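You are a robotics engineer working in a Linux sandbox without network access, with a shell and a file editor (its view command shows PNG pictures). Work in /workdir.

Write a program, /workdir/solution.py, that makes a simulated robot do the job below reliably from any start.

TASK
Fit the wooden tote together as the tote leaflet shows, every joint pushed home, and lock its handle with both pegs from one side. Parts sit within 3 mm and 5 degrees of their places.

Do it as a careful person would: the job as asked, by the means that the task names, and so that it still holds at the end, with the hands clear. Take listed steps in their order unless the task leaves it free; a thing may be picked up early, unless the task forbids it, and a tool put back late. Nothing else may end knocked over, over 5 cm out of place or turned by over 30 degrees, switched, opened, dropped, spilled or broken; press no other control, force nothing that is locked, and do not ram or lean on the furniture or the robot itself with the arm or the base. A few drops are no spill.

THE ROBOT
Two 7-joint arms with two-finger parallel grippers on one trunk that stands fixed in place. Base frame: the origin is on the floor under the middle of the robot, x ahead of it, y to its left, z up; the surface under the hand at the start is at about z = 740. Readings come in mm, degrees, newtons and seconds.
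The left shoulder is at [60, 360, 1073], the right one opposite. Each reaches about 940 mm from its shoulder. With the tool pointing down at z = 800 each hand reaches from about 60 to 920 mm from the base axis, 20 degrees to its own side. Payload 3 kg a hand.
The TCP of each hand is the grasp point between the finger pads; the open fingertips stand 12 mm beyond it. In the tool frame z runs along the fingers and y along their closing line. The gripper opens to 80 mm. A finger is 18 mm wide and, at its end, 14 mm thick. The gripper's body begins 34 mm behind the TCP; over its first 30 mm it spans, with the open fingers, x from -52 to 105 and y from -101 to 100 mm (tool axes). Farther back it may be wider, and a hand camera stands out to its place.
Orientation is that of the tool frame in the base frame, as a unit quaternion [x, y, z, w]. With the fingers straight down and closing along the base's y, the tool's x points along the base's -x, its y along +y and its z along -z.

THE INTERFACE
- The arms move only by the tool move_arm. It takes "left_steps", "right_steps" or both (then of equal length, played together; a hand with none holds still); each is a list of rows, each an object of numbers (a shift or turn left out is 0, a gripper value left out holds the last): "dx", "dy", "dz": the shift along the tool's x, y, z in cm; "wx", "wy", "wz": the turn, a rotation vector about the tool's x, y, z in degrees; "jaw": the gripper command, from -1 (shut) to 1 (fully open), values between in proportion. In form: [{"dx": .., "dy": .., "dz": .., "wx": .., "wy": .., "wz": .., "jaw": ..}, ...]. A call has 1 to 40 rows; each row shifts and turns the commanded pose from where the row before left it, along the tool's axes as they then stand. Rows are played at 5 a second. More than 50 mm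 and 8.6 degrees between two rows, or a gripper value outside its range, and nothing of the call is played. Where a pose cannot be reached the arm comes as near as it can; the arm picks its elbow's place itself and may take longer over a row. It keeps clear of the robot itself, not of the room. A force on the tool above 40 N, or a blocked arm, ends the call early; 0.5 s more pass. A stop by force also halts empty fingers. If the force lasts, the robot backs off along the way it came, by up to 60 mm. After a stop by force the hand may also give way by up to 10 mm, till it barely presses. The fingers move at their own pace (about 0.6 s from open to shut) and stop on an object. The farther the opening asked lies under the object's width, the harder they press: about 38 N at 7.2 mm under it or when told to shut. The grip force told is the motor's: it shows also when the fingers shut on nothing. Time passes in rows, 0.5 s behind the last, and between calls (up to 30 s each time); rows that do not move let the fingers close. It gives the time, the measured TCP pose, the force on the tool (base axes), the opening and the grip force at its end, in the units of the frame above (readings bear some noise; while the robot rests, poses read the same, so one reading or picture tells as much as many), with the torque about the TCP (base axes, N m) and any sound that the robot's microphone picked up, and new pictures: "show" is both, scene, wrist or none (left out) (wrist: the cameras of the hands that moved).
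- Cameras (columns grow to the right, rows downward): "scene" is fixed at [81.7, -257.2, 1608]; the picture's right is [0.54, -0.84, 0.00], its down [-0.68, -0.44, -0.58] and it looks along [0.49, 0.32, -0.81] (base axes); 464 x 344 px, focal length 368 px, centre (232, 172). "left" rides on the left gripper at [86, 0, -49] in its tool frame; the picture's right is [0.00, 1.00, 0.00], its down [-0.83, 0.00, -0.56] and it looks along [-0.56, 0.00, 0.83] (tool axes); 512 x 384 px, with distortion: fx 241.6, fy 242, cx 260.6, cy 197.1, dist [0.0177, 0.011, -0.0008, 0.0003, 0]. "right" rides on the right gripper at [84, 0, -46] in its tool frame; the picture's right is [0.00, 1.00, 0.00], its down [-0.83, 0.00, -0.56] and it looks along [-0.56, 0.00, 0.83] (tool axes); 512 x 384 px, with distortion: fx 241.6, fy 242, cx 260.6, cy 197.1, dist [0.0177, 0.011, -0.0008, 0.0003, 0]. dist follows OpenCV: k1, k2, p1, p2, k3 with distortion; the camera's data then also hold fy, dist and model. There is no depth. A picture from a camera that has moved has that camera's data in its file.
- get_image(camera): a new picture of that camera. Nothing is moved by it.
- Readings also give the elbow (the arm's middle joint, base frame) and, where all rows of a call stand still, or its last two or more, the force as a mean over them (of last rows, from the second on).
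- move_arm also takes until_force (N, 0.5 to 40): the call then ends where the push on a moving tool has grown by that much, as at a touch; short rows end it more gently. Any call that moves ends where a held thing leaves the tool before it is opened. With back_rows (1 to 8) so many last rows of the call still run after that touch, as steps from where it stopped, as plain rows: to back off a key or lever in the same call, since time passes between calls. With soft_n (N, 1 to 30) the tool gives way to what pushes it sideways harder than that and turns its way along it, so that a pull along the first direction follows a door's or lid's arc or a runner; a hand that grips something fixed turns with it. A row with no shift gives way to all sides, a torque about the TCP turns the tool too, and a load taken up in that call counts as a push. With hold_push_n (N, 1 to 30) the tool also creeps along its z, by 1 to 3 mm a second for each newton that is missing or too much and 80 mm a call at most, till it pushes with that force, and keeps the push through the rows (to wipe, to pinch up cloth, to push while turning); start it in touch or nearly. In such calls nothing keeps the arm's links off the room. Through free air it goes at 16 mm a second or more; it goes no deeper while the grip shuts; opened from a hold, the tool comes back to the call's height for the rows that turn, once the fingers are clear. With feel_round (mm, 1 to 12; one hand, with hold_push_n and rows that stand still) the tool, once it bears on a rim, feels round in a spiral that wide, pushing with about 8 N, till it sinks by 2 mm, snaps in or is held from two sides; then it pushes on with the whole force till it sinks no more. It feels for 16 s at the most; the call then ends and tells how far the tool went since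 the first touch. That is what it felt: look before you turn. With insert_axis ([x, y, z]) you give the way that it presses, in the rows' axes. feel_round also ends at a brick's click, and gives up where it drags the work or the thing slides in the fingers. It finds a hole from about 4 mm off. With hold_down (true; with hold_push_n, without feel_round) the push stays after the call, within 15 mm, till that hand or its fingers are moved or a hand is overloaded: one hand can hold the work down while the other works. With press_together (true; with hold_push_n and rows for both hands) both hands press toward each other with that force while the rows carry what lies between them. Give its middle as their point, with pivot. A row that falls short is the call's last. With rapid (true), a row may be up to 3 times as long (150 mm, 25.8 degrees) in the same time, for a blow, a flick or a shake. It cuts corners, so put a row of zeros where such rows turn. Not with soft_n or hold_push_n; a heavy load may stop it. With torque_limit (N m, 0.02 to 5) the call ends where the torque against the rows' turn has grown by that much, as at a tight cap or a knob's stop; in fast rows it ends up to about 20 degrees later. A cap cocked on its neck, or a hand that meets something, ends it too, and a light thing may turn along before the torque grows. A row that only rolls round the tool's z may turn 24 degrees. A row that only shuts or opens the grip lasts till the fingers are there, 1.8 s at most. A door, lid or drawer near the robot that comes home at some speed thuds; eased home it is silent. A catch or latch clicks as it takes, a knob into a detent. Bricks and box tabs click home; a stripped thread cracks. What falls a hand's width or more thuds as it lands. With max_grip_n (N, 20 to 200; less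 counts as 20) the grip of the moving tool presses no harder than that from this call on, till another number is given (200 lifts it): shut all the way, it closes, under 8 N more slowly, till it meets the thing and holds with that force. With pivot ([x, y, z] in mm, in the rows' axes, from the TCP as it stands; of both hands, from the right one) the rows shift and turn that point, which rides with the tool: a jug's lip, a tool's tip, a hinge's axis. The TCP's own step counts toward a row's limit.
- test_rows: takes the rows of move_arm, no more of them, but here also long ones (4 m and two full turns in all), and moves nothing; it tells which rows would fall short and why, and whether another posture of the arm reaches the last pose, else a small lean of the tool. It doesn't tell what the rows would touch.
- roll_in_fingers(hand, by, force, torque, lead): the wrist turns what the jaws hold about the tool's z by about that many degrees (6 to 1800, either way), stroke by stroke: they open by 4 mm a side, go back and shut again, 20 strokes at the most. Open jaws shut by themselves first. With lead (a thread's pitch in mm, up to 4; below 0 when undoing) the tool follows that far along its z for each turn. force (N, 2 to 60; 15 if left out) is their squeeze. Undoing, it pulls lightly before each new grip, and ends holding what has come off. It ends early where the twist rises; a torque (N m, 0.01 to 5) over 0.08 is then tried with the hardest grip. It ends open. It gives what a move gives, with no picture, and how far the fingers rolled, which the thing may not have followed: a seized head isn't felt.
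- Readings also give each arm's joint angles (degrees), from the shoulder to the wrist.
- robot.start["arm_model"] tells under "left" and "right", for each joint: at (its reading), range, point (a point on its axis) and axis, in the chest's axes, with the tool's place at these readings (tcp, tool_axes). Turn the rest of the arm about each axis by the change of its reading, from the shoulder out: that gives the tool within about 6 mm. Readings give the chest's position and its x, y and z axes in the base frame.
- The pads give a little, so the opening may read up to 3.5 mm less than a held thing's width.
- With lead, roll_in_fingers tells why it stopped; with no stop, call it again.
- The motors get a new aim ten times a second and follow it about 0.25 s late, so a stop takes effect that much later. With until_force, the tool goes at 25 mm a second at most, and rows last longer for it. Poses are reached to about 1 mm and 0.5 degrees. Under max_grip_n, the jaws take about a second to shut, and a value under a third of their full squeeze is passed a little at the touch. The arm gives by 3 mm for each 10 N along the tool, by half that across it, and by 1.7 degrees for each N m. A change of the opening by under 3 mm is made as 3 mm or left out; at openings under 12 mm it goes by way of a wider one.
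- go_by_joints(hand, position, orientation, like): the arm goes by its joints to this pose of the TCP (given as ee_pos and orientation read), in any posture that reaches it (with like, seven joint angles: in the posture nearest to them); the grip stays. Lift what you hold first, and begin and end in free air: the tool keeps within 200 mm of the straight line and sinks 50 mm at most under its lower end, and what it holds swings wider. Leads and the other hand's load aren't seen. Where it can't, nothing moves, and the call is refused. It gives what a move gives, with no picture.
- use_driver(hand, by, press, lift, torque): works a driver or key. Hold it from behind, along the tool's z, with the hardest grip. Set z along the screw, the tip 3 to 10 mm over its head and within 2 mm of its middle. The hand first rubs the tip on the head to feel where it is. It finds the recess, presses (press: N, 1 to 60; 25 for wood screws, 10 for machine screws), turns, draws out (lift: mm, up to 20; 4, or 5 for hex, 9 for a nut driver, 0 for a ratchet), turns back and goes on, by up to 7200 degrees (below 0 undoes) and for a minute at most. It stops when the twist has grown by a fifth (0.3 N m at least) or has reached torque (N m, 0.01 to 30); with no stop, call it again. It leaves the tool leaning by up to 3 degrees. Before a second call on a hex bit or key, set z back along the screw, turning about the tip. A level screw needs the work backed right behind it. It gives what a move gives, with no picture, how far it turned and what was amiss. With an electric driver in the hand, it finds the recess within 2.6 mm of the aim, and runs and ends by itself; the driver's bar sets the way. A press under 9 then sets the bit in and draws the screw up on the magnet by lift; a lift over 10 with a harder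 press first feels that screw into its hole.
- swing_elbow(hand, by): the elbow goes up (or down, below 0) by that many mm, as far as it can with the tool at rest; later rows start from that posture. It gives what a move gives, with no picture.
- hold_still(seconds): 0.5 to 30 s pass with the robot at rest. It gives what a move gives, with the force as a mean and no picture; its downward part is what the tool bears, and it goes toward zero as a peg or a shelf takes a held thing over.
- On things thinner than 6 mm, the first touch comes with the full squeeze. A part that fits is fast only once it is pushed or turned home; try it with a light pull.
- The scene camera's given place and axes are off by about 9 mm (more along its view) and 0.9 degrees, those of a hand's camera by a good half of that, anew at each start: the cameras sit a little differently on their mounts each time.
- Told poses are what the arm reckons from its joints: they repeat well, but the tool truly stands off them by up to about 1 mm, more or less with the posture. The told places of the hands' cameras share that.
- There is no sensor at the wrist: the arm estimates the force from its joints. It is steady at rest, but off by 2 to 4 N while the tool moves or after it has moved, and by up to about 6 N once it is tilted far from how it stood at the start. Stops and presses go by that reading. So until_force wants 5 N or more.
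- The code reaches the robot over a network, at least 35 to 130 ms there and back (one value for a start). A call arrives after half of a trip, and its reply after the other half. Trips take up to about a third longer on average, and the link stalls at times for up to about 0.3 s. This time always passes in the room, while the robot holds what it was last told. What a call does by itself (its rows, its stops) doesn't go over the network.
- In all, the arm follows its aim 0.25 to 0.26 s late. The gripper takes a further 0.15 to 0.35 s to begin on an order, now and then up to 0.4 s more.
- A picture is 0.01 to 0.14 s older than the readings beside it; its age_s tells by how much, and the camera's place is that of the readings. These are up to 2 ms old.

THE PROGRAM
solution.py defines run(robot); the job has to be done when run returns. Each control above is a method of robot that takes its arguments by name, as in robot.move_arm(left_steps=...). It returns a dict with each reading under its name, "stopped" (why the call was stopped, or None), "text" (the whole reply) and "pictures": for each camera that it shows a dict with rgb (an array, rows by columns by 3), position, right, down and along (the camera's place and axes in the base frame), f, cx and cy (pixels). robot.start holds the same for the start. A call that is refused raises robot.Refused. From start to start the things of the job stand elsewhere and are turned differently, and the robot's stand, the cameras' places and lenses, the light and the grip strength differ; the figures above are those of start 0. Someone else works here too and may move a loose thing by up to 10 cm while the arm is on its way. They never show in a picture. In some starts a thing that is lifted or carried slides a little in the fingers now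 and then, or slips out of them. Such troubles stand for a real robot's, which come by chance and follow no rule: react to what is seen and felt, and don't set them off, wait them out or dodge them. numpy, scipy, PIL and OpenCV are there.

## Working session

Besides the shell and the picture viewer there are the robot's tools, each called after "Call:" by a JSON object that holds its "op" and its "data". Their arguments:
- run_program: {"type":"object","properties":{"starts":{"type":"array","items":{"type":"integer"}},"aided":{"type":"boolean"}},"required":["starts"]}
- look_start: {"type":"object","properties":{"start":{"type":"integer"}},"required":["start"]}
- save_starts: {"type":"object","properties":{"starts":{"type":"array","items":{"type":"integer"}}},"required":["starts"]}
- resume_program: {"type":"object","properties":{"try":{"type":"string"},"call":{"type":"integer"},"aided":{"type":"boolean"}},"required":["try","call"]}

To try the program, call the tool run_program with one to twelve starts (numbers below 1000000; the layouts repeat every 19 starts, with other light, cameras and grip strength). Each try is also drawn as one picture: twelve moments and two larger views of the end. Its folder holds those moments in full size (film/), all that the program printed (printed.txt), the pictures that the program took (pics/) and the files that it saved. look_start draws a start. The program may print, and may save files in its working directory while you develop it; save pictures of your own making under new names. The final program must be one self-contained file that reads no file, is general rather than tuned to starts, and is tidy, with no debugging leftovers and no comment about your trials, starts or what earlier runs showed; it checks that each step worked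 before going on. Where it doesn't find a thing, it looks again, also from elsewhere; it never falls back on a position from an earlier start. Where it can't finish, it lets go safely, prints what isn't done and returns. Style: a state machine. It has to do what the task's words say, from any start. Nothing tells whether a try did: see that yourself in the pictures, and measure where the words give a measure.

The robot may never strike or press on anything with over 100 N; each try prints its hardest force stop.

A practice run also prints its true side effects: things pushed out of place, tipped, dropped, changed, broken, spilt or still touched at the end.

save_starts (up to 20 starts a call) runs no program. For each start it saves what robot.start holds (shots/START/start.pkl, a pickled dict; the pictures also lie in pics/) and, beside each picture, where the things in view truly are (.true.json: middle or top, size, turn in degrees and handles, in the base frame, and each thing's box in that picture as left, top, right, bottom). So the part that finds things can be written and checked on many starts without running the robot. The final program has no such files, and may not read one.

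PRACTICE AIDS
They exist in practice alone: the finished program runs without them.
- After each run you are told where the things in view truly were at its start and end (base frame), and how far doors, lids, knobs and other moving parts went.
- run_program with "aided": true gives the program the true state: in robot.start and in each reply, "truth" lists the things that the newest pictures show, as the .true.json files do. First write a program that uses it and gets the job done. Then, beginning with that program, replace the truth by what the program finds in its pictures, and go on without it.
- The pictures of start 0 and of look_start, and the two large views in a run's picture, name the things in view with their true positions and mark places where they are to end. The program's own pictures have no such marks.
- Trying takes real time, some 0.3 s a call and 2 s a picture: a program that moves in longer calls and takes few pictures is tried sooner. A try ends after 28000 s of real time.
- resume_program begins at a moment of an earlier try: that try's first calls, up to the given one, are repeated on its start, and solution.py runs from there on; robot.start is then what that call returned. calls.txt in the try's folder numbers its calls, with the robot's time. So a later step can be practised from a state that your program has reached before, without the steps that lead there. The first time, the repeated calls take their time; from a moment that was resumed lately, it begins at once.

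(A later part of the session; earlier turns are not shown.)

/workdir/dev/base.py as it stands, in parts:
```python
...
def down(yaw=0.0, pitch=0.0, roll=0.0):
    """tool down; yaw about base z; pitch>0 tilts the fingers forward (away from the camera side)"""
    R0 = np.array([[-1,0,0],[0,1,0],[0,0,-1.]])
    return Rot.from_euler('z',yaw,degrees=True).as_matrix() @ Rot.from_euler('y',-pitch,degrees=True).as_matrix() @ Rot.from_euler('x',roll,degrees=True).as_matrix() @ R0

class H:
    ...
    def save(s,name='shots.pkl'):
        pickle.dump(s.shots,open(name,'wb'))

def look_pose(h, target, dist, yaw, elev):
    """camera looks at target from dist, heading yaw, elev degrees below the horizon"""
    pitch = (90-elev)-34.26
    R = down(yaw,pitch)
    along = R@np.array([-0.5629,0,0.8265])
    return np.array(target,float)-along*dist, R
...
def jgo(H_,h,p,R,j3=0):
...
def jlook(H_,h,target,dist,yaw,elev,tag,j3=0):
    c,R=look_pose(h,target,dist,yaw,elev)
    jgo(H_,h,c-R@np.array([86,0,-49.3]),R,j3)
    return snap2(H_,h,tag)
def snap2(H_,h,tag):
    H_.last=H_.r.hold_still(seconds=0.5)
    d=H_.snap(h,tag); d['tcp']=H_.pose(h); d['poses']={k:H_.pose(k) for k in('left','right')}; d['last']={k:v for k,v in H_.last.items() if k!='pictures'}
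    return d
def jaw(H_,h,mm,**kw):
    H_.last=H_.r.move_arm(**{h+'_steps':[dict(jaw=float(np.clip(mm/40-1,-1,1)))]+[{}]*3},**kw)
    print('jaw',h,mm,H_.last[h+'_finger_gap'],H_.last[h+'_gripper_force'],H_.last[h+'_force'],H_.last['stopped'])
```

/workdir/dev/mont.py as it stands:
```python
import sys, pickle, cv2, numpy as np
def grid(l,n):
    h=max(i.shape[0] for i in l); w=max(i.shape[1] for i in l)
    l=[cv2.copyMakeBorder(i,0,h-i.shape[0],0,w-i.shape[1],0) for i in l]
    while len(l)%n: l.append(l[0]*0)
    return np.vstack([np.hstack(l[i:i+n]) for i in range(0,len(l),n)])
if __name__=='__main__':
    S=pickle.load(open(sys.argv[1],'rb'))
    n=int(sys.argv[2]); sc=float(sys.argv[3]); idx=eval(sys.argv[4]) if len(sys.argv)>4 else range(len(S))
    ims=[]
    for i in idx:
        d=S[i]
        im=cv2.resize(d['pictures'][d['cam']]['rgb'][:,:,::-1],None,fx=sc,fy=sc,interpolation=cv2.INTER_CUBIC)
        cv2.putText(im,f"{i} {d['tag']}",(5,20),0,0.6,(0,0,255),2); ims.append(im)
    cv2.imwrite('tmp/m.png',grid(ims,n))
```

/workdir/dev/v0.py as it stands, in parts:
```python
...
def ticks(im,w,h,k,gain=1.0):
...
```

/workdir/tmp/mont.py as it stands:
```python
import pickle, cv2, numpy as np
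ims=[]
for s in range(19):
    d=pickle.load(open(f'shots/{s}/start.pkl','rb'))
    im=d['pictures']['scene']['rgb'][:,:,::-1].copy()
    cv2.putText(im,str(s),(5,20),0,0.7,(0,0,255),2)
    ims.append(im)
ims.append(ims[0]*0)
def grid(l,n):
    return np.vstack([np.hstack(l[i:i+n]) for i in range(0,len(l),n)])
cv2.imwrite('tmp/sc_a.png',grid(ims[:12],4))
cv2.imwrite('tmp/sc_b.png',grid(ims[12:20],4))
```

View /workdir/tmp/m.png

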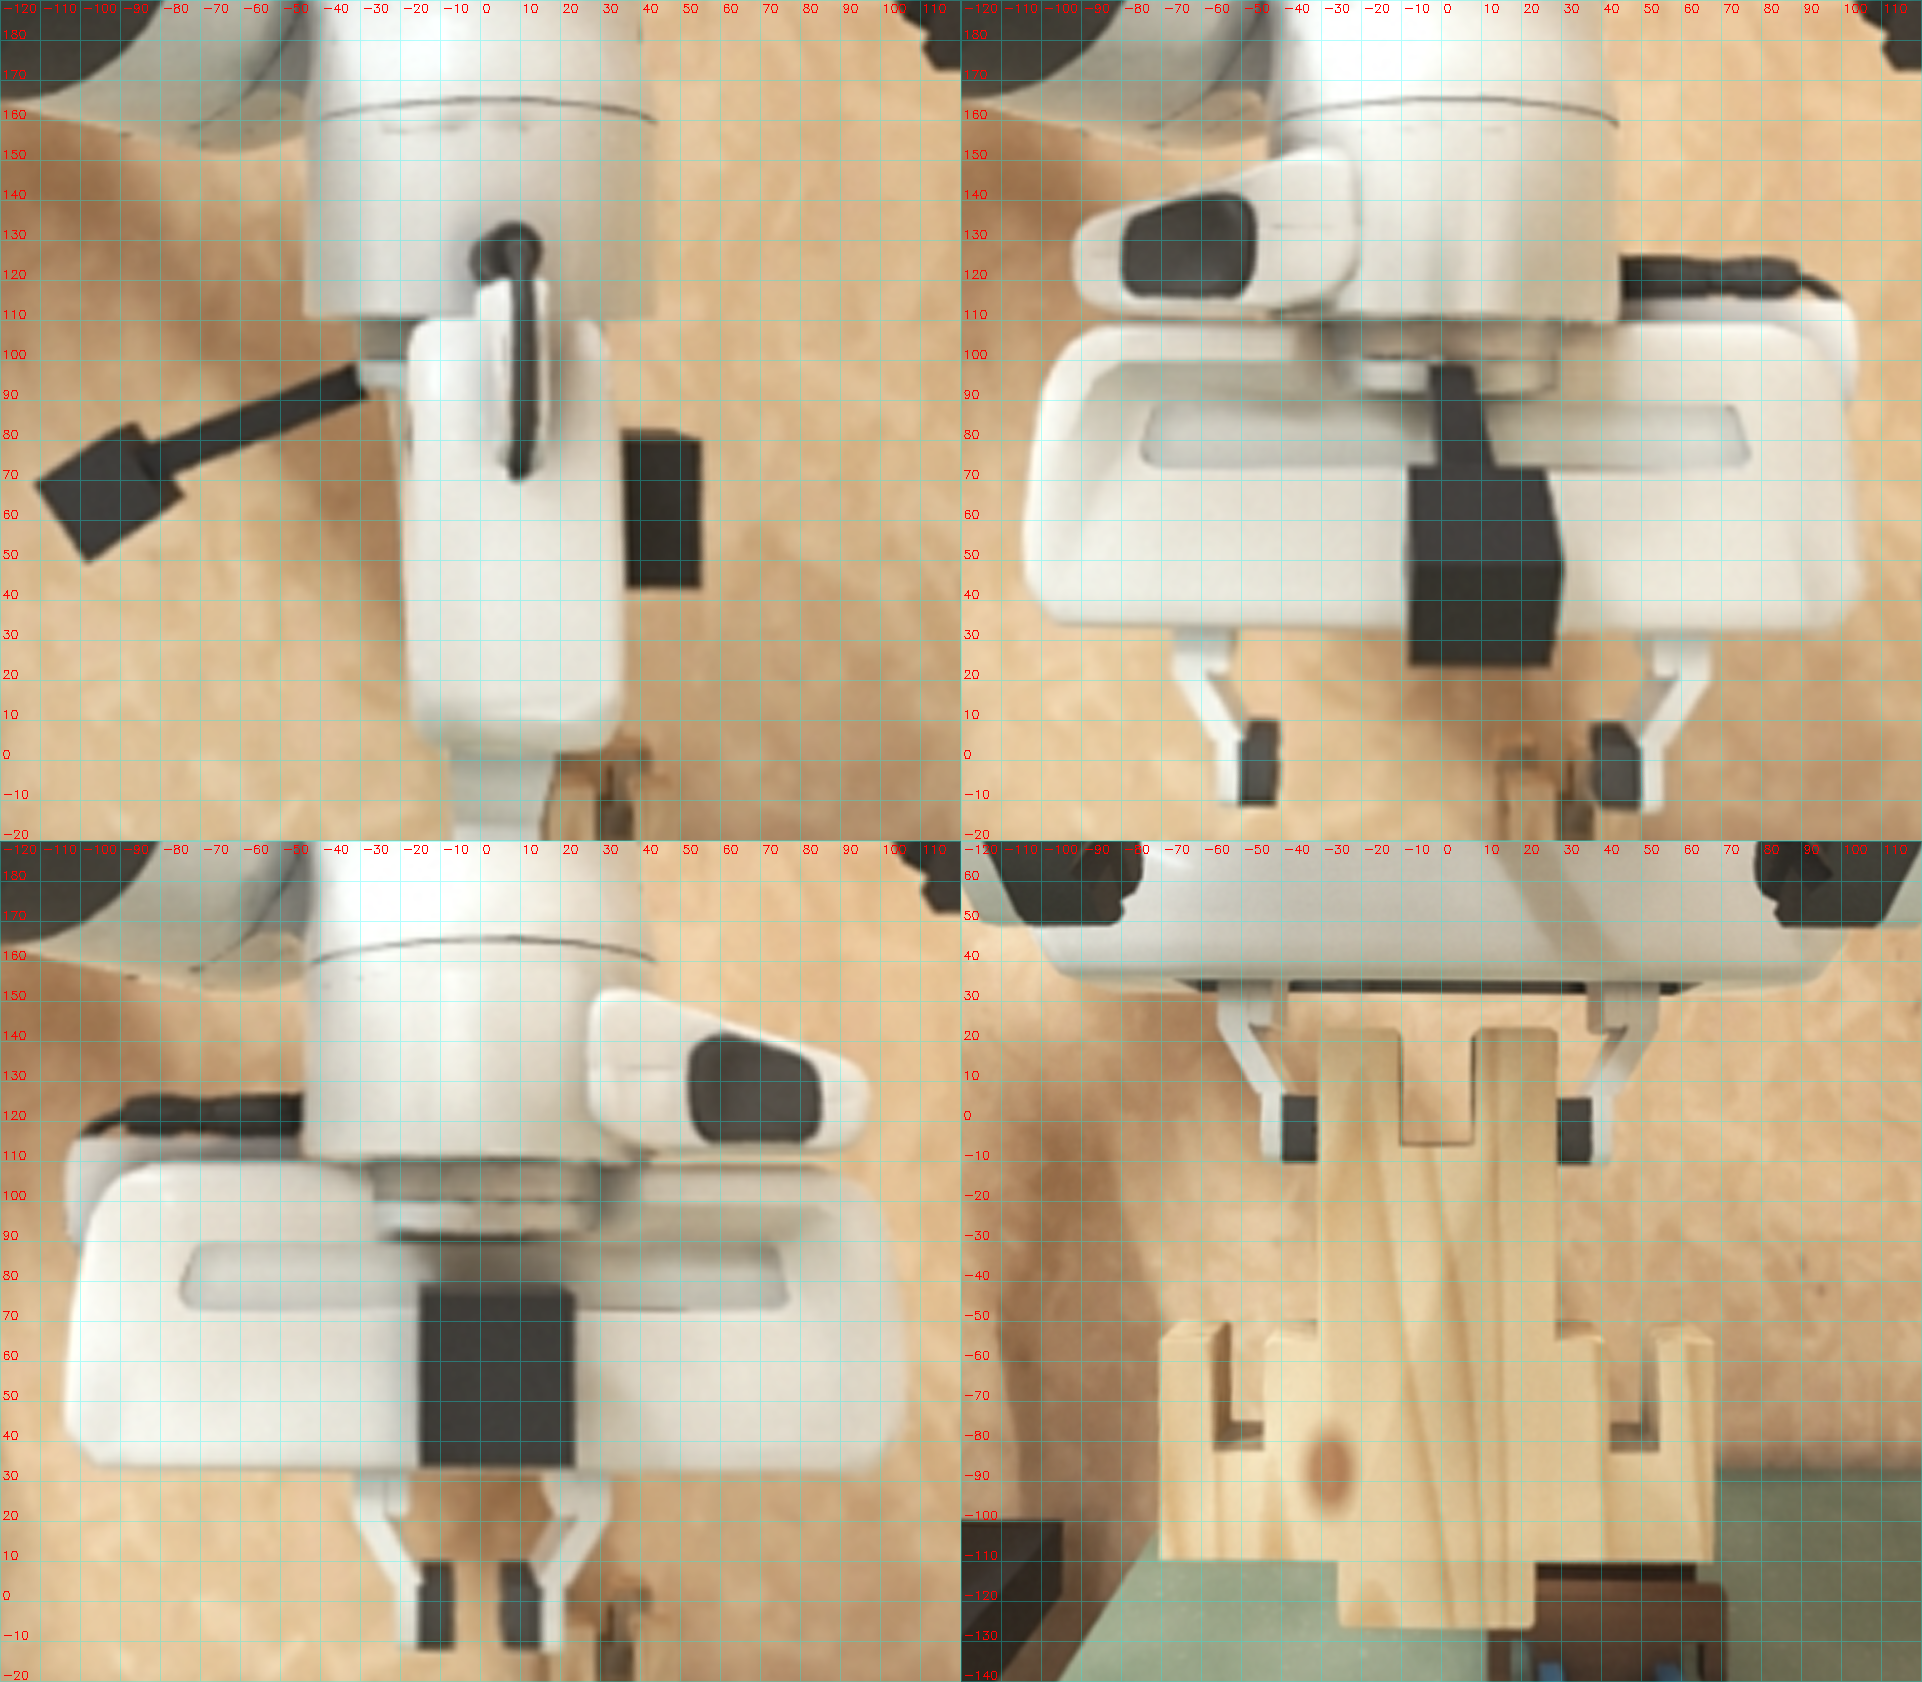

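```bash
cd /workdir; mkdir -p src; cat > src/00_head.py <<'E'
"""Fit the wooden tote together: ends, sides, dividers, lid, handle and two locking pegs.

Lengths are in mm.  Poses are 4 x 4 matrices.  Parts are found by fitting their drawings to the
edges in the hand cameras' pictures; grasps are planned against those drawings.
"""
import itertools

import cv2
import numpy as np
from scipy.spatial.transform import Rotation

HANDS = ("left", "right")
TABLE = 740.0
X, Y, Z = np.eye(3)


# ---------------------------------------------------------------- poses

def shift(x=0.0, y=0.0, z=0.0):
    pose = np.eye(4)
    pose[:3, 3] = x, y, z
    return pose


def spin(vector):
    """Rotation matrix of a rotation vector in radians."""
    return cv2.Rodrigues(np.asarray(vector, float))[0]


def turn(axis, degrees):
    pose = np.eye(4)
    pose[:3, :3] = spin(axis * np.radians(degrees))
    return pose


def twist(step):
    """Pose of a small step: three shifts and a rotation vector in radians."""
    pose = shift(*step[:3])
    pose[:3, :3] = spin(step[3:])
    return pose


def untwist(pose):
    return np.r_[pose[:3, 3], Rotation.from_matrix(pose[:3, :3]).as_rotvec()]


def inv(pose):
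    out = np.eye(4)
    out[:3, :3] = pose[:3, :3].T
    out[:3, 3] = -pose[:3, :3].T @ pose[:3, 3]
    return out


def apply(pose, points):
    return points @ pose[:3, :3].T + pose[:3, 3]


def unit(vectors):
    return vectors / np.maximum(np.linalg.norm(vectors, axis=-1, keepdims=True), 1e-9)


def apart(a, b):
    """Distance in mm and angle in degrees between two poses."""
    step = untwist(inv(a) @ b)
    return np.linalg.norm(step[:3]), np.degrees(np.linalg.norm(step[3:]))


def heading(pose):
    return np.degrees(np.arctan2(pose[1, 0], pose[0, 0]))


DOWN = turn(Y, 180)     # fingers down, closing along y, the camera looking along +x


E
cat > src/10_shapes.py <<'E'
# ---------------------------------------------------------------- drawings of the things

def block(x0, x1, y0, y1, z0, z1):
    return np.array([[x0, y0, z0], [x1, y1, z1]], float)


def both(x0, x1, y0, y1, z0, z1):
    """A block and its mirror image in x."""
    return [block(x0, x1, y0, y1, z0, z1), block(-x1, -x0, y0, y1, z0, z1)]


def block_edges(blocks, pitch):
    """Points along the edges of a union of blocks, with their directions."""
    cuts = [np.unique(blocks[:, :, k]) for k in range(3)]
    cells = np.stack(np.meshgrid(*[(c[1:] + c[:-1]) / 2 for c in cuts], indexing="ij"), -1)
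    inside = (cells[..., None, :] > blocks[:, 0]) & (cells[..., None, :] < blocks[:, 1])
    solid = np.pad(inside.all(-1).any(-1), 1).astype(int)
    points, ways = [], []
    for k in range(3):
        a, b = (k + 1) % 3, (k + 2) % 3
        grid = solid.transpose(a, b, k)
        corner = (grid[1:, 1:] + grid[:-1, 1:] + grid[1:, :-1] + grid[:-1, :-1]) % 2
        for i, j in zip(*np.nonzero(corner.any(-1))):
            ends = cuts[k][np.nonzero(np.diff(corner[i, j]))[0]]
            for start, stop in ends.reshape(-1, 2):
                count = max(2, round((stop - start) / pitch))
                run = np.zeros((count, 3))
                run[:, a], run[:, b] = cuts[a][i], cuts[b][j]
                run[:, k] = start + (stop - start) * (np.arange(count) + 1) / (count + 1)
                points.append(run)
                ways.append(np.tile(np.eye(3)[k], (count, 1)))
    return points, ways


def ring(centre, axis, radius, count=20):
    """Points round a circle about one of the axes, with their directions."""
    a, b = np.eye(3)[(axis + 1) % 3], np.eye(3)[(axis + 2) % 3]
    angle = np.arange(count)[:, None] * 2 * np.pi / count
    return centre + radius * (np.cos(angle) * a + np.sin(angle) * b), np.cos(angle) * b - np.sin(angle) * a


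class Shape:
    """A solid made of blocks and round rods (axis, from, to, radius), with the mouths of its holes."""

    def __init__(self, blocks=(), rods=(), holes=(), pitch=4.0):
        self.rods = rods
        points, ways = block_edges(np.array(blocks), pitch) if len(blocks) else ([], [])
        rims = [(np.eye(3)[axis] * at, axis, radius) for axis, *ends, radius in rods for at in ends]
        for rim in [*holes, *rims]:
            circle, directions = ring(*rim)
            points.append(circle)
            ways.append(directions)
        self.points, self.ways = np.vstack(points), np.vstack(ways)
        self.blocks = np.array(blocks).reshape(-1, 2, 3)
        hulls = []
        for axis, start, stop, radius in rods:
            hulls.append(np.array([[-radius] * 3, [radius] * 3], float))
            hulls[-1][:, axis] = start, stop
        self.hull = np.array([*blocks, *hulls])
        self.bounds = np.array([self.hull[:, 0].min(0), self.hull[:, 1].max(0)])

    def edges(self, eye):
        """Edge points and directions, with the outlines of the rods as seen from eye."""
        points, ways = [self.points], [self.ways]
        for axis, start, stop, radius in self.rods:
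            along = np.eye(3)[axis]
            out = eye - along * eye[axis]
            near = min(radius / max(np.linalg.norm(out), 1e-6), 1.0)
            line = along * np.arange(start + 2, stop - 1, 2.0)[:, None]
            for side in (-1, 1):
                points.append(line + radius * (near * unit(out) + side * np.sqrt(1 - near ** 2) * np.cross(along, unit(out))))
                ways.append(np.tile(along, (len(line), 1)))
        return np.vstack(points), np.vstack(ways)

    def hides(self, eye, points, slack=0.35):
        """Which of the points lie behind or inside this solid, seen from eye."""
        rays = points - eye
        rays[np.abs(rays) < 1e-6] = 1e-6
        hidden = crosses(self.bounds[None], eye, rays)
        which = np.nonzero(hidden)[0]
        rays = rays[which]
        hit = np.zeros(len(rays), bool)
        if len(self.blocks):
            hit |= crosses(self.blocks + np.array([[slack], [-slack]]), eye, rays)
        for axis, start, stop, radius in self.rods:
            rest = [k for k in range(3) if k != axis]
            span = np.sort((np.array([start + slack, stop - slack]) - eye[axis]) / rays[:, [axis]], 1).clip(0, 1)
            nearest = (-(rays[:, rest] @ eye[rest]) / (rays[:, rest] ** 2).sum(1)).clip(span[:, 0], span[:, 1])
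            close = np.linalg.norm(eye[rest] + nearest[:, None] * rays[:, rest], axis=1) < radius - slack
            hit |= close & (span[:, 1] > span[:, 0])
        hidden[which] = hit
        return hidden

    def distance(self, points):
        """Least distance of the points from the solid; below zero inside it."""
        out = np.maximum(self.hull[:, 0] - points[:, None], points[:, None] - self.hull[:, 1])
        return (np.linalg.norm(out.clip(0), axis=2) + out.max(2).clip(None, 0)).min()


def crosses(blocks, eye, rays):
    """Which of the stretches from eye to eye + ray pass through one of the blocks."""
    a, b = (blocks[:, 0] - eye) / rays[:, None], (blocks[:, 1] - eye) / rays[:, None]
    return (np.minimum(a, b).max(2).clip(0) < np.maximum(a, b).min(2).clip(None, 1)).any(1)


def rack(length, width, slots):
    """A board stand: two slotted rails along y, joined at their ends."""
    cuts = [-length, *[at + side * gap for at, gap in slots for side in (-1, 1)], length]
    teeth = [b for y0, y1 in zip(cuts[::2], cuts[1::2]) for b in both(width - 12, width, y0, y1, 0, 36)]
    ties = [block(-width, width, -length, 12 - length, 0, 20), block(-width, width, length - 12, length, 0, 20)]
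    return Shape(teeth + ties + both(width - 12, width, -length, length, 0, 20))


SHAPES = {
    "floor": Shape([block(-90.6, 90.6, -70, 70, -18, 0), *both(109.4, 130, -70, 70, -18, 0),
                    block(-130, 130, 25.4, 70, -18, 0), block(-130, 130, -70, -25.4, -18, 0)]),
    "end": Shape([block(-25, 25, -9, 9, -17, 28), block(-70, 70, -9, 9, 0, 28), block(-43.6, 43.6, -9, 9, 0, 56),
                  block(-30, 30, -9, 9, 0, 105), *both(56.4, 70, -9, 9, 0, 56), *both(9.4, 30, -9, 9, 0, 135)],
                 holes=[(np.array([x, 0, 120]), 0, 5.0) for x in (-30, -9.4, 9.4, 30)]),
    "side": Shape([block(-90.6, 90.6, -6, 6, 0, 28), block(-31.6, 31.6, -6, 6, 0, 56), *both(44.4, 90.6, -6, 6, 0, 56),
                   *both(44.4, 130, -6, 6, 28, 56), *both(109.4, 130, -6, 6, 0, 56)]),
    "divider": Shape([block(-70, 70, -6, 6, 28, 56), block(-43.6, 43.6, -6, 6, 0, 56), *both(56.4, 70, -6, 6, 0, 56)]),
    "lid": Shape([block(-44, 44, -56, 56, 0, 7), block(-31, 31, -43, 43, -6, 7)], rods=[(2, 7, 15, 7), (2, 15, 27, 10)]),
    "handle": Shape([block(-90.5, 90.5, -13, 13, -15, 15), block(-130, 130, -9, 9, -15, 15)],
                    holes=[(np.array([x, y, 0]), 1, 5.0) for x in (-100, 100) for y in (-9, 9)]),
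    "peg": Shape(rods=[(0, -16, 0, 9), (0, 0, 64, 4.5)]),
    "long stand": rack(101, 40, [(-77, 6.5), (-27, 6.5), (25, 9.5), (77, 9.5)]),
    "short stand": rack(50, 72, [(-26, 6.5), (26, 6.5)]),
    "peg rest": Shape([block(-25, 25, -40, 40, 0, 21)]),
}


E
cat > src/20_fit.py <<'E'
# ---------------------------------------------------------------- pictures and fitting

def finger_blocks(gap):
    """The two fingers in the tool frame."""
    parts = [(-9, 9, 0, 14, -8, 12), (-10, 10, 6, 22, -20, -4), (-11, 11, 0, 27, -36, -20)]
    return [block(x0, x1, *sorted((side * (gap / 2 + y0), side * (gap / 2 + y1))), z0, z1)
            for side in (-1, 1) for x0, x1, y0, y1, z0, z1 in parts]


class View:
    """A picture of a hand camera, with the tool's pose and opening at that moment."""

    def __init__(self, arm, picture, tool, gap):
        self.arm, self.tool, self.rgb = arm, tool, picture["rgb"]
        self.focal = np.array([picture["f"], picture.get("fy", picture["f"])])
        self.centre = np.array([picture["cx"], picture["cy"]])
        self.lens = np.array(picture.get("dist", np.zeros(5)), float)
        self.size = np.array(self.rgb.shape[1::-1])
        self.fingers = np.array(finger_blocks(gap)) + np.array([[-1.5], [1.5]])

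    def tones(self):
        return cv2.GaussianBlur(16 * np.sqrt(self.rgb.astype(np.float32) + 4), (0, 0), 0.6)

    @property
    def camera(self):
        return self.tool @ self.arm.mount

    def pixels(self, local):
        """Pixels of points in the camera's frame."""
        depth = np.maximum(local[:, 2], 1e-3)
        x, y = (local[:, 0] / depth).clip(-2, 2), (local[:, 1] / depth).clip(-2, 2)
        k1, k2, p1, p2, k3 = self.lens
        r2 = x * x + y * y
        gain = 1 + r2 * (k1 + r2 * (k2 + r2 * k3))
        bent = np.stack([x * gain + 2 * p1 * x * y + p2 * (r2 + 2 * x * x), y * gain + p1 * (r2 + 2 * y * y) + 2 * p2 * x * y], 1)
        return bent * self.focal + self.centre

    def project(self, points):
        """Pixels of points in the base frame, and which of them the picture holds clear of the fingers."""
        local = apply(inv(self.camera), points)
        pixels = self.pixels(local)
        shown = (local[:, 2] > 15) & (pixels > 3).all(1) & (pixels < self.size - 4).all(1)
        low = np.nonzero(shown & (pixels[:, 1] > 0.65 * self.size[1]))[0]
        eye = self.arm.mount[:3, 3]
        shown[low] = ~crosses(self.fingers, eye, apply(inv(self.tool), points[low]) - eye + 1e-6)
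        return pixels, shown


class Thing:
    """Something in the room.  Its pose is given in the base frame, or in the tool frame while an arm holds it."""

    def __init__(self, kind, pose, holder=None):
        self.kind, self.shape, self.pose, self.holder = kind, SHAPES[kind], pose, holder

    def place(self, view):
        if self.holder is None:
            return self.pose
        return (view.tool if view.arm is self.holder else self.holder.pose) @ self.pose


def visible_edges(view, thing, others):
    """Edge points of a thing that the view shows, and their directions, in the thing's frame."""
    pose, eye = thing.place(view), view.camera[:3, 3]
    points, ways = thing.shape.edges(apply(inv(pose), eye))
    world = apply(pose, points)
    shown = view.project(world)[1] & (world[:, 2] > TABLE - 4)
    for other in others:
        back, which = inv(other.place(view)), np.nonzero(shown)[0]
        shown[which] = ~other.shape.hides(apply(back, eye), apply(back, world[which]), 0.35 if other is thing else 0.9)
    return points[shown], ways[shown]


def find_edges(tones, pixels, normals, reach):
    """Offset along each normal to the likeliest edge within reach pixels, and that edge's contrast."""
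    steps = np.arange(-reach - 1, reach + 1.01, 0.5)
    across = normals[:, ::-1] * (-1, 1)
    profile = 0
    for aside in (-1.5, 0, 1.5):
        at = (pixels[:, None] + steps[:, None] * normals[:, None] + aside * across[:, None]).astype(np.float32)
        profile = profile + cv2.remap(tones, at[..., 0], at[..., 1], cv2.INTER_LINEAR, borderMode=cv2.BORDER_REPLICATE) / 3
    slope = np.linalg.norm(profile[:, 2:] - profile[:, :-2], axis=2)
    peaks = (slope[:, 1:-1] >= slope[:, 2:]) & (slope[:, 1:-1] > slope[:, :-2])
    merit = np.sqrt(slope[:, 1:-1]) * peaks * np.exp(-(steps[2:-2] / reach) ** 2)
    best, rows = merit.argmax(1) + 1, np.arange(len(pixels))
    before, peak, after = slope[rows, best - 1], slope[rows, best], slope[rows, best + 1]
    fine = (0.5 * (before - after) / np.minimum(before - 2 * peak + after, -1e-6)).clip(-1, 1)
    return steps[best + 1] + 0.5 * fine, peak * (merit.max(1) > 0)


class Body:
    """Things that move as one in a fit.  play is how far they may stray in their frame (mm, then degrees)."""

    def __init__(self, things, play, frame=None):
        self.things = things
        self.frame = things[0].pose if frame is None else frame
        self.first = self.frame
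        self.seats = [inv(self.frame) @ thing.pose for thing in things]
        self.play = np.r_[play[:3], np.radians(play[3:])]
        self.match = self.count = 0
        self.doubt = self.play

    def move(self, step):
        self.frame = self.frame @ twist(step)
        for thing, seat in zip(self.things, self.seats):
            thing.pose = self.frame @ seat


COARSE = (12, 9, 7, 5, 4, 3, 2.5, 2, 2)
FINE = (5, 4, 3, 2.5, 2, 2)
MOUNT_PLAY = np.r_[8, 8, 8, np.radians([1, 1, 1])]


def fit(views, bodies, others=(), reaches=FINE, arms=()):
    """Move the bodies, and the cameras of the given arms on their mounts, till drawn and seen edges agree.

    Each body gets match (the share of its edge points that found their edge), count and doubt.
    """
    solids = list({id(t): t for t in [*others, *[t for body in bodies for t in body.things]]}.values())
    tones = [view.tones() for view in views]
    size = 6 * (len(bodies) + len(arms))
    shown = {}
    for round_, reach in enumerate(reaches):
        normal, pull = np.zeros((size, size)), np.zeros(size)
        for b, body in enumerate(bodies):
            found = total = 0
            for (v, view), (t, thing) in itertools.product(enumerate(views), enumerate(body.things)):
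                if round_ % 3 == 0:
                    shown[b, v, t] = visible_edges(view, thing, solids)
                points, ways = shown[b, v, t]
                if not len(points):
                    continue
                seen = inv(view.camera) @ thing.place(view)
                local = apply(seen, points)
                pixels = view.pixels(local)
                along = view.pixels(apply(seen, points + ways)) - pixels
                normals = unit(along)[:, ::-1] * (-1, 1)
                offset, contrast = find_edges(tones[v], pixels, normals, reach)
                long = np.linalg.norm(along, axis=1) * local[:, 2] > 0.25 * view.focal[0]
                weight = long * ((contrast - 2.5) / 6).clip(0, 1) / (1 + (offset / (0.22 * reach)) ** 2)
                found += (long * ((contrast - 2) / 2).clip(0, 1) * (np.abs(offset) < 1)).sum()
                total += long.sum()
                slope = normals * view.focal / local[:, 2:]
                slope = np.c_[slope, -(slope * local[:, :2]).sum(1) / local[:, 2]]
                own = slope @ (seen @ inv(body.seats[t]))[:3, :3]
                jacobian = np.zeros((len(points), size))
                jacobian[:, 6 * b:6 * b + 6] = np.c_[own, np.cross(apply(body.seats[t], points), own)]
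                if view.arm in arms:
                    k = 6 * (len(bodies) + arms.index(view.arm))
                    jacobian[:, k:k + 6] = -np.c_[slope, np.cross(local, slope)]
                normal += jacobian.T @ (jacobian * weight[:, None])
                pull += jacobian.T @ (weight * offset)
            body.match, body.count = found / max(total, 1), total
        strays = [(untwist(inv(body.first) @ body.frame), body.play) for body in bodies]
        strays += [(untwist(inv(arm.told_mount) @ arm.mount), MOUNT_PLAY) for arm in arms]
        stray, play = np.hstack([s for s, _ in strays]), np.hstack([p for _, p in strays]) + 1e-6
        spread = np.linalg.inv(normal + np.diag(play ** -2))
        step = (spread @ (pull - stray / play ** 2)).reshape(-1, 6)
        for body, move, doubt in zip(bodies, step, np.sqrt(np.diag(spread)).reshape(-1, 6)):
            body.move(move)
            body.doubt = doubt
        for arm, move in zip(arms, step[len(bodies):]):
            arm.mount = arm.mount @ twist(move)


E
cat > dev/lib.py <<'E'
import glob, pickle, sys, time
exec(''.join(open(f).read() for f in sorted(glob.glob('/workdir/src/*.py'))))
from mont import grid
np.set_printoptions(precision=2,suppress=True,linewidth=200)
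_A=np.radians(34.23)
M0=np.eye(4); M0[:3,:3]=np.array([[0,1,0],[-np.cos(_A),0,-np.sin(_A)],[-np.sin(_A),0,np.cos(_A)]]).T; M0[:3,3]=86,0,-49.3
class FakeArm:
    def __init__(s,name): s.name=name; s.mount=M0.copy(); s.told_mount=M0.copy(); s.pose=np.eye(4)
def oldviews(path,arms):
    out=[]
    for d in pickle.load(open(path,'rb')):
        if 'tcp' not in d: out.append(None); continue
        p=d['pictures'][d['cam']]; u,_,vt=np.linalg.svd(np.array([p['right'],p['down'],p['along']]).T)
        T=np.eye(4); T[:3,:3]=u@vt@M0[:3,:3].T; T[:3,3]=d['tcp'][0]
        gap=d['last'][d['cam']+'_finger_gap'] if 'last' in d else 80
        v=View(arms[d['cam']],p,T,gap); v.d=d; out.append(v)
    return out
def draw(view,things,k=2,others=None,label=None):
    im=cv2.resize(view.rgb[:,:,::-1],None,fx=k,fy=k,interpolation=cv2.INTER_CUBIC)
    tones=view.tones()
    for t in things:
        P,W=visible_edges(view,t,list(things)+list(others or []))
        if not len(P): continue
        T=t.place(view); uv=view.project(apply(T,P))[0]; al=view.project(apply(T,P+W))[0]-uv
        off,c=find_edges(tones,uv,unit(al)[:,::-1]*(-1,1),2)
        for p,o,cc in zip(uv,off,c):
            col=(0,255,0) if abs(o)<0.6 and cc>3 else ((255,255,0) if cc<=3 else (255,0,255))
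            cv2.circle(im,tuple((((p+.5)*k-.5)*16).astype(int)),14 if k>1 else 8,col,-1,cv2.LINE_AA,4)
    if label: cv2.putText(im,label,(5,18),0,0.55,(0,0,255),2)
    return im
def rect(v,T,w,h,k=6,plane='xz',gain=1.0):
    from v0 import ticks
    a,b=np.meshgrid(np.arange(-w*k,w*k+1)/k,np.arange(h[1]*k,h[0]*k-1,-1)/k)
    P=np.zeros((a.size,3)); P[:,'xyz'.index(plane[0])]=a.ravel(); P[:,'xyz'.index(plane[1])]=b.ravel()
    uv=v.pixels(apply(inv(v.camera)@T,P)).reshape(*a.shape,2).astype(np.float32)
    return ticks(cv2.remap(v.rgb[:,:,::-1].copy(),uv[...,0],uv[...,1],cv2.INTER_CUBIC),w,h,k,gain)
def at(x,y,z,yaw): return shift(x,y,z)@turn(Z,yaw)
def show(T): return f"{T[:3,3].round(2)} yaw {heading(T):.2f} tilt {np.degrees(T[2,:2]).round(2)}"
E
cat > tmp/cal2.py <<'E'
import sys; sys.path.insert(0,'dev')
from lib import *
arms={h:FakeArm(h) for h in HANDS}
V4=oldviews('runs/004_start6/shots.pkl',arms); V5=oldviews('runs/005_start6/shots.pkl',arms)
def scene():
    return dict(floor=Thing('floor',at(584,42,758,123.5)),e1=Thing('end',at(582,403,760,0)),e2=Thing('end',at(582,455,760,0)),
 d1=Thing('divider',at(583,301,760,0)),d2=Thing('divider',at(582,351,760,0)),s1=Thing('side',at(668,-197,760,-86)),s2=Thing('side',at(720,-194,760,-86)),
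 lid=Thing('lid',at(779,177,746,2)),handle=Thing('handle',at(790,-91,755,-91)),ls=Thing('long stand',at(582,378,740,0)),ss=Thing('short stand',at(694,-196,740,-86)),
 rest=Thing('peg rest',at(507,-207,740,13)),p1=Thing('peg',at(498,-183,760,13)@shift(-24,0,0)),p2=Thing('peg',at(510,-231,760,13)@shift(-24,0,0)))
SC={}
for h,vs,names in(('left',V4[:13],['floor','e1','e2','d1','d2','lid']),('right',V5[:3]+V4[13:],['floor','s1','s2','handle','p1','p2'])):
    T=scene(); SC[h]=T
    t0=time.time()
    B=[Body([T[n]],(0.5,0.5,0.01,0.01,0.01,0.3)) for n in names]
    fit(vs,B,T.values(),(16,16,14,12,12,9,7,7,5),[arms[h]])
    B=[Body([T[n]],(5,5,0.01,0.01,0.01,3)) for n in names]
    fit(vs,B,T.values(),COARSE,[arms[h]])
    print(h,untwist(inv(M0)@arms[h].mount)*[1,1,1,1e3,1e3,1e3],arms[h].mount[:3,3],time.time()-t0)
    for n,b in zip(names,B): print(n,show(b.frame),round(b.match,2),b.count)
if __name__=='__main__':
    cv2.imwrite('tmp/m.png',grid([draw(V4[i],SC['right'].values()) for i in(13,14,17,20)],2))
E
python3 tmp/cal2.py
```

```text
left [ 3.26 -3.42  3.08  1.91 -4.55 -2.45] [ 87.1    3.26 -44.83] 1.605825662612915
floor [583.7   41.73 757.99] yaw 123.49 tilt [-0. -0.] 0.98 2111
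e1 [582.32 402.77 760.  ] yaw 0.26 tilt [0. 0.] 0.87 1508
e2 [582.16 454.73 760.  ] yaw 0.34 tilt [-0.  0.] 0.85 1629
d1 [582.73 300.79 760.  ] yaw 0.25 tilt [ 0. -0.] 0.96 1020
d2 [582.65 350.73 760.  ] yaw 0.26 tilt [0. 0.] 0.97 879
lid [779.58 176.86 746.01] yaw 1.83 tilt [-0.  0.] 0.91 1377
right [ 2.19 -3.89 12.42 -5.29 -2.58  0.96] [ 82.23   2.19 -36.84] 1.3227314949035645
floor [582.39  43.5  758.02] yaw 123.65 tilt [ 0.01 -0.  ] 0.84 2217
s1 [ 667.8  -195.84  760.01] yaw -86.16 tilt [-0.  0.] 0.89 1392
s2 [ 719.88 -192.31  760.  ] yaw -86.22 tilt [0. 0.] 0.91 1283
handle [789.92 -88.37 755.  ] yaw -90.84 tilt [-0.  0.] 0.69 1392
p1 [ 474.25 -187.64  760.  ] yaw 13.72 tilt [-0.  0.] 0.61 513
p2 [ 485.62 -235.64  760.  ] yaw 13.04 tilt [-0.  0.] 0.62 543
```

View /workdir/tmp/m.png

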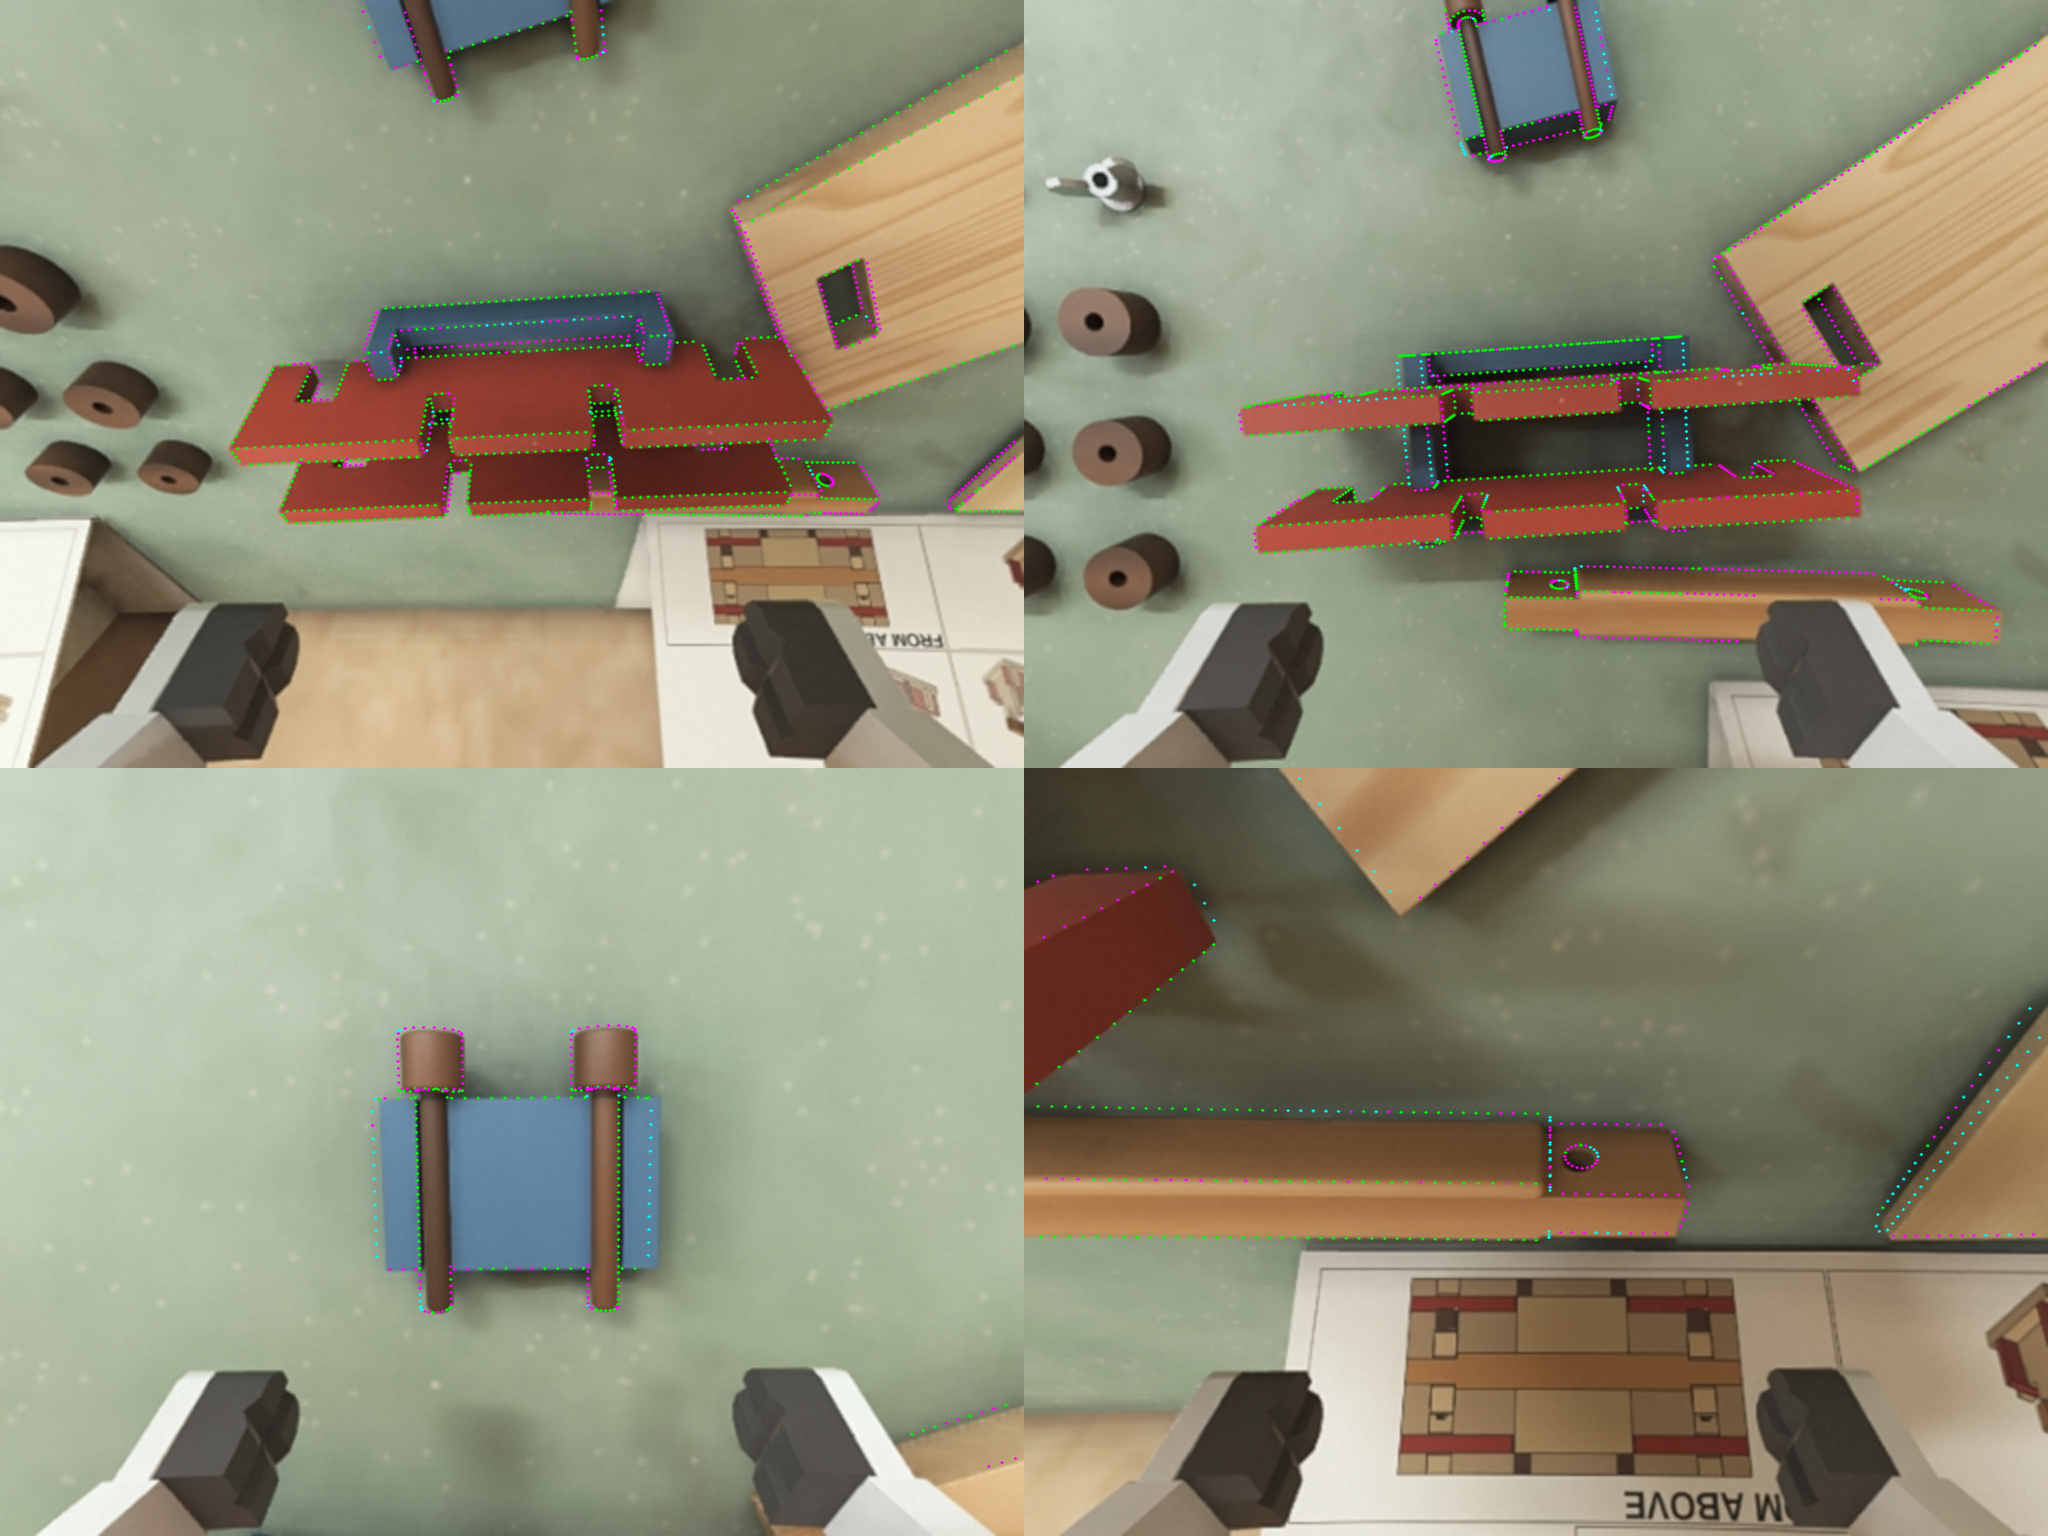

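```bash
cd /workdir; cat > dev/e4.py <<'E'
def run(robot):
    h=H(robot)
    T={}
    for t in robot.start['truth']: T.setdefault(t['name'],[]).append(t)
    F=np.array(T['tote floor'][0]['centre'])+[0,0,9]
    S=np.array(T['tote side'][0]['centre'])
    for hand,other,sg in(('right','left',1),('left','right',-1)):
        jgo(h,other,(450,330*sg,1080),down(0))
        for tg,d,yaw,el in[(F,330,0,70),(F,260,30*sg,80),(F,230,100*sg,60),(F,200,-10*sg,56),(F,170,45*sg,56),(F,280,60*sg,45),(F,220,130*sg,65),(F,170,20*sg,75),(F,400,30*sg,56)]:
            c,R=look_pose(hand,tg,d,yaw,el); p=c-R@np.array([86,0,-49.3]); p[2]=max(p[2],900)
            jgo(h,hand,p,R); snap2(h,hand,'floor')
        for d,yaw,el in[(300,0,56),(250,50*sg,56),(250,90*sg,56)]:
            jlook(h,hand,S if hand=='right' else np.array(T['tote lid'][0]['centre']),d,yaw,el,'x')
    h.shots[0]['truth0']=T
    h.save()
E
cat dev/base.py dev/e4.py > solution.py
```

```text
(no output)
```

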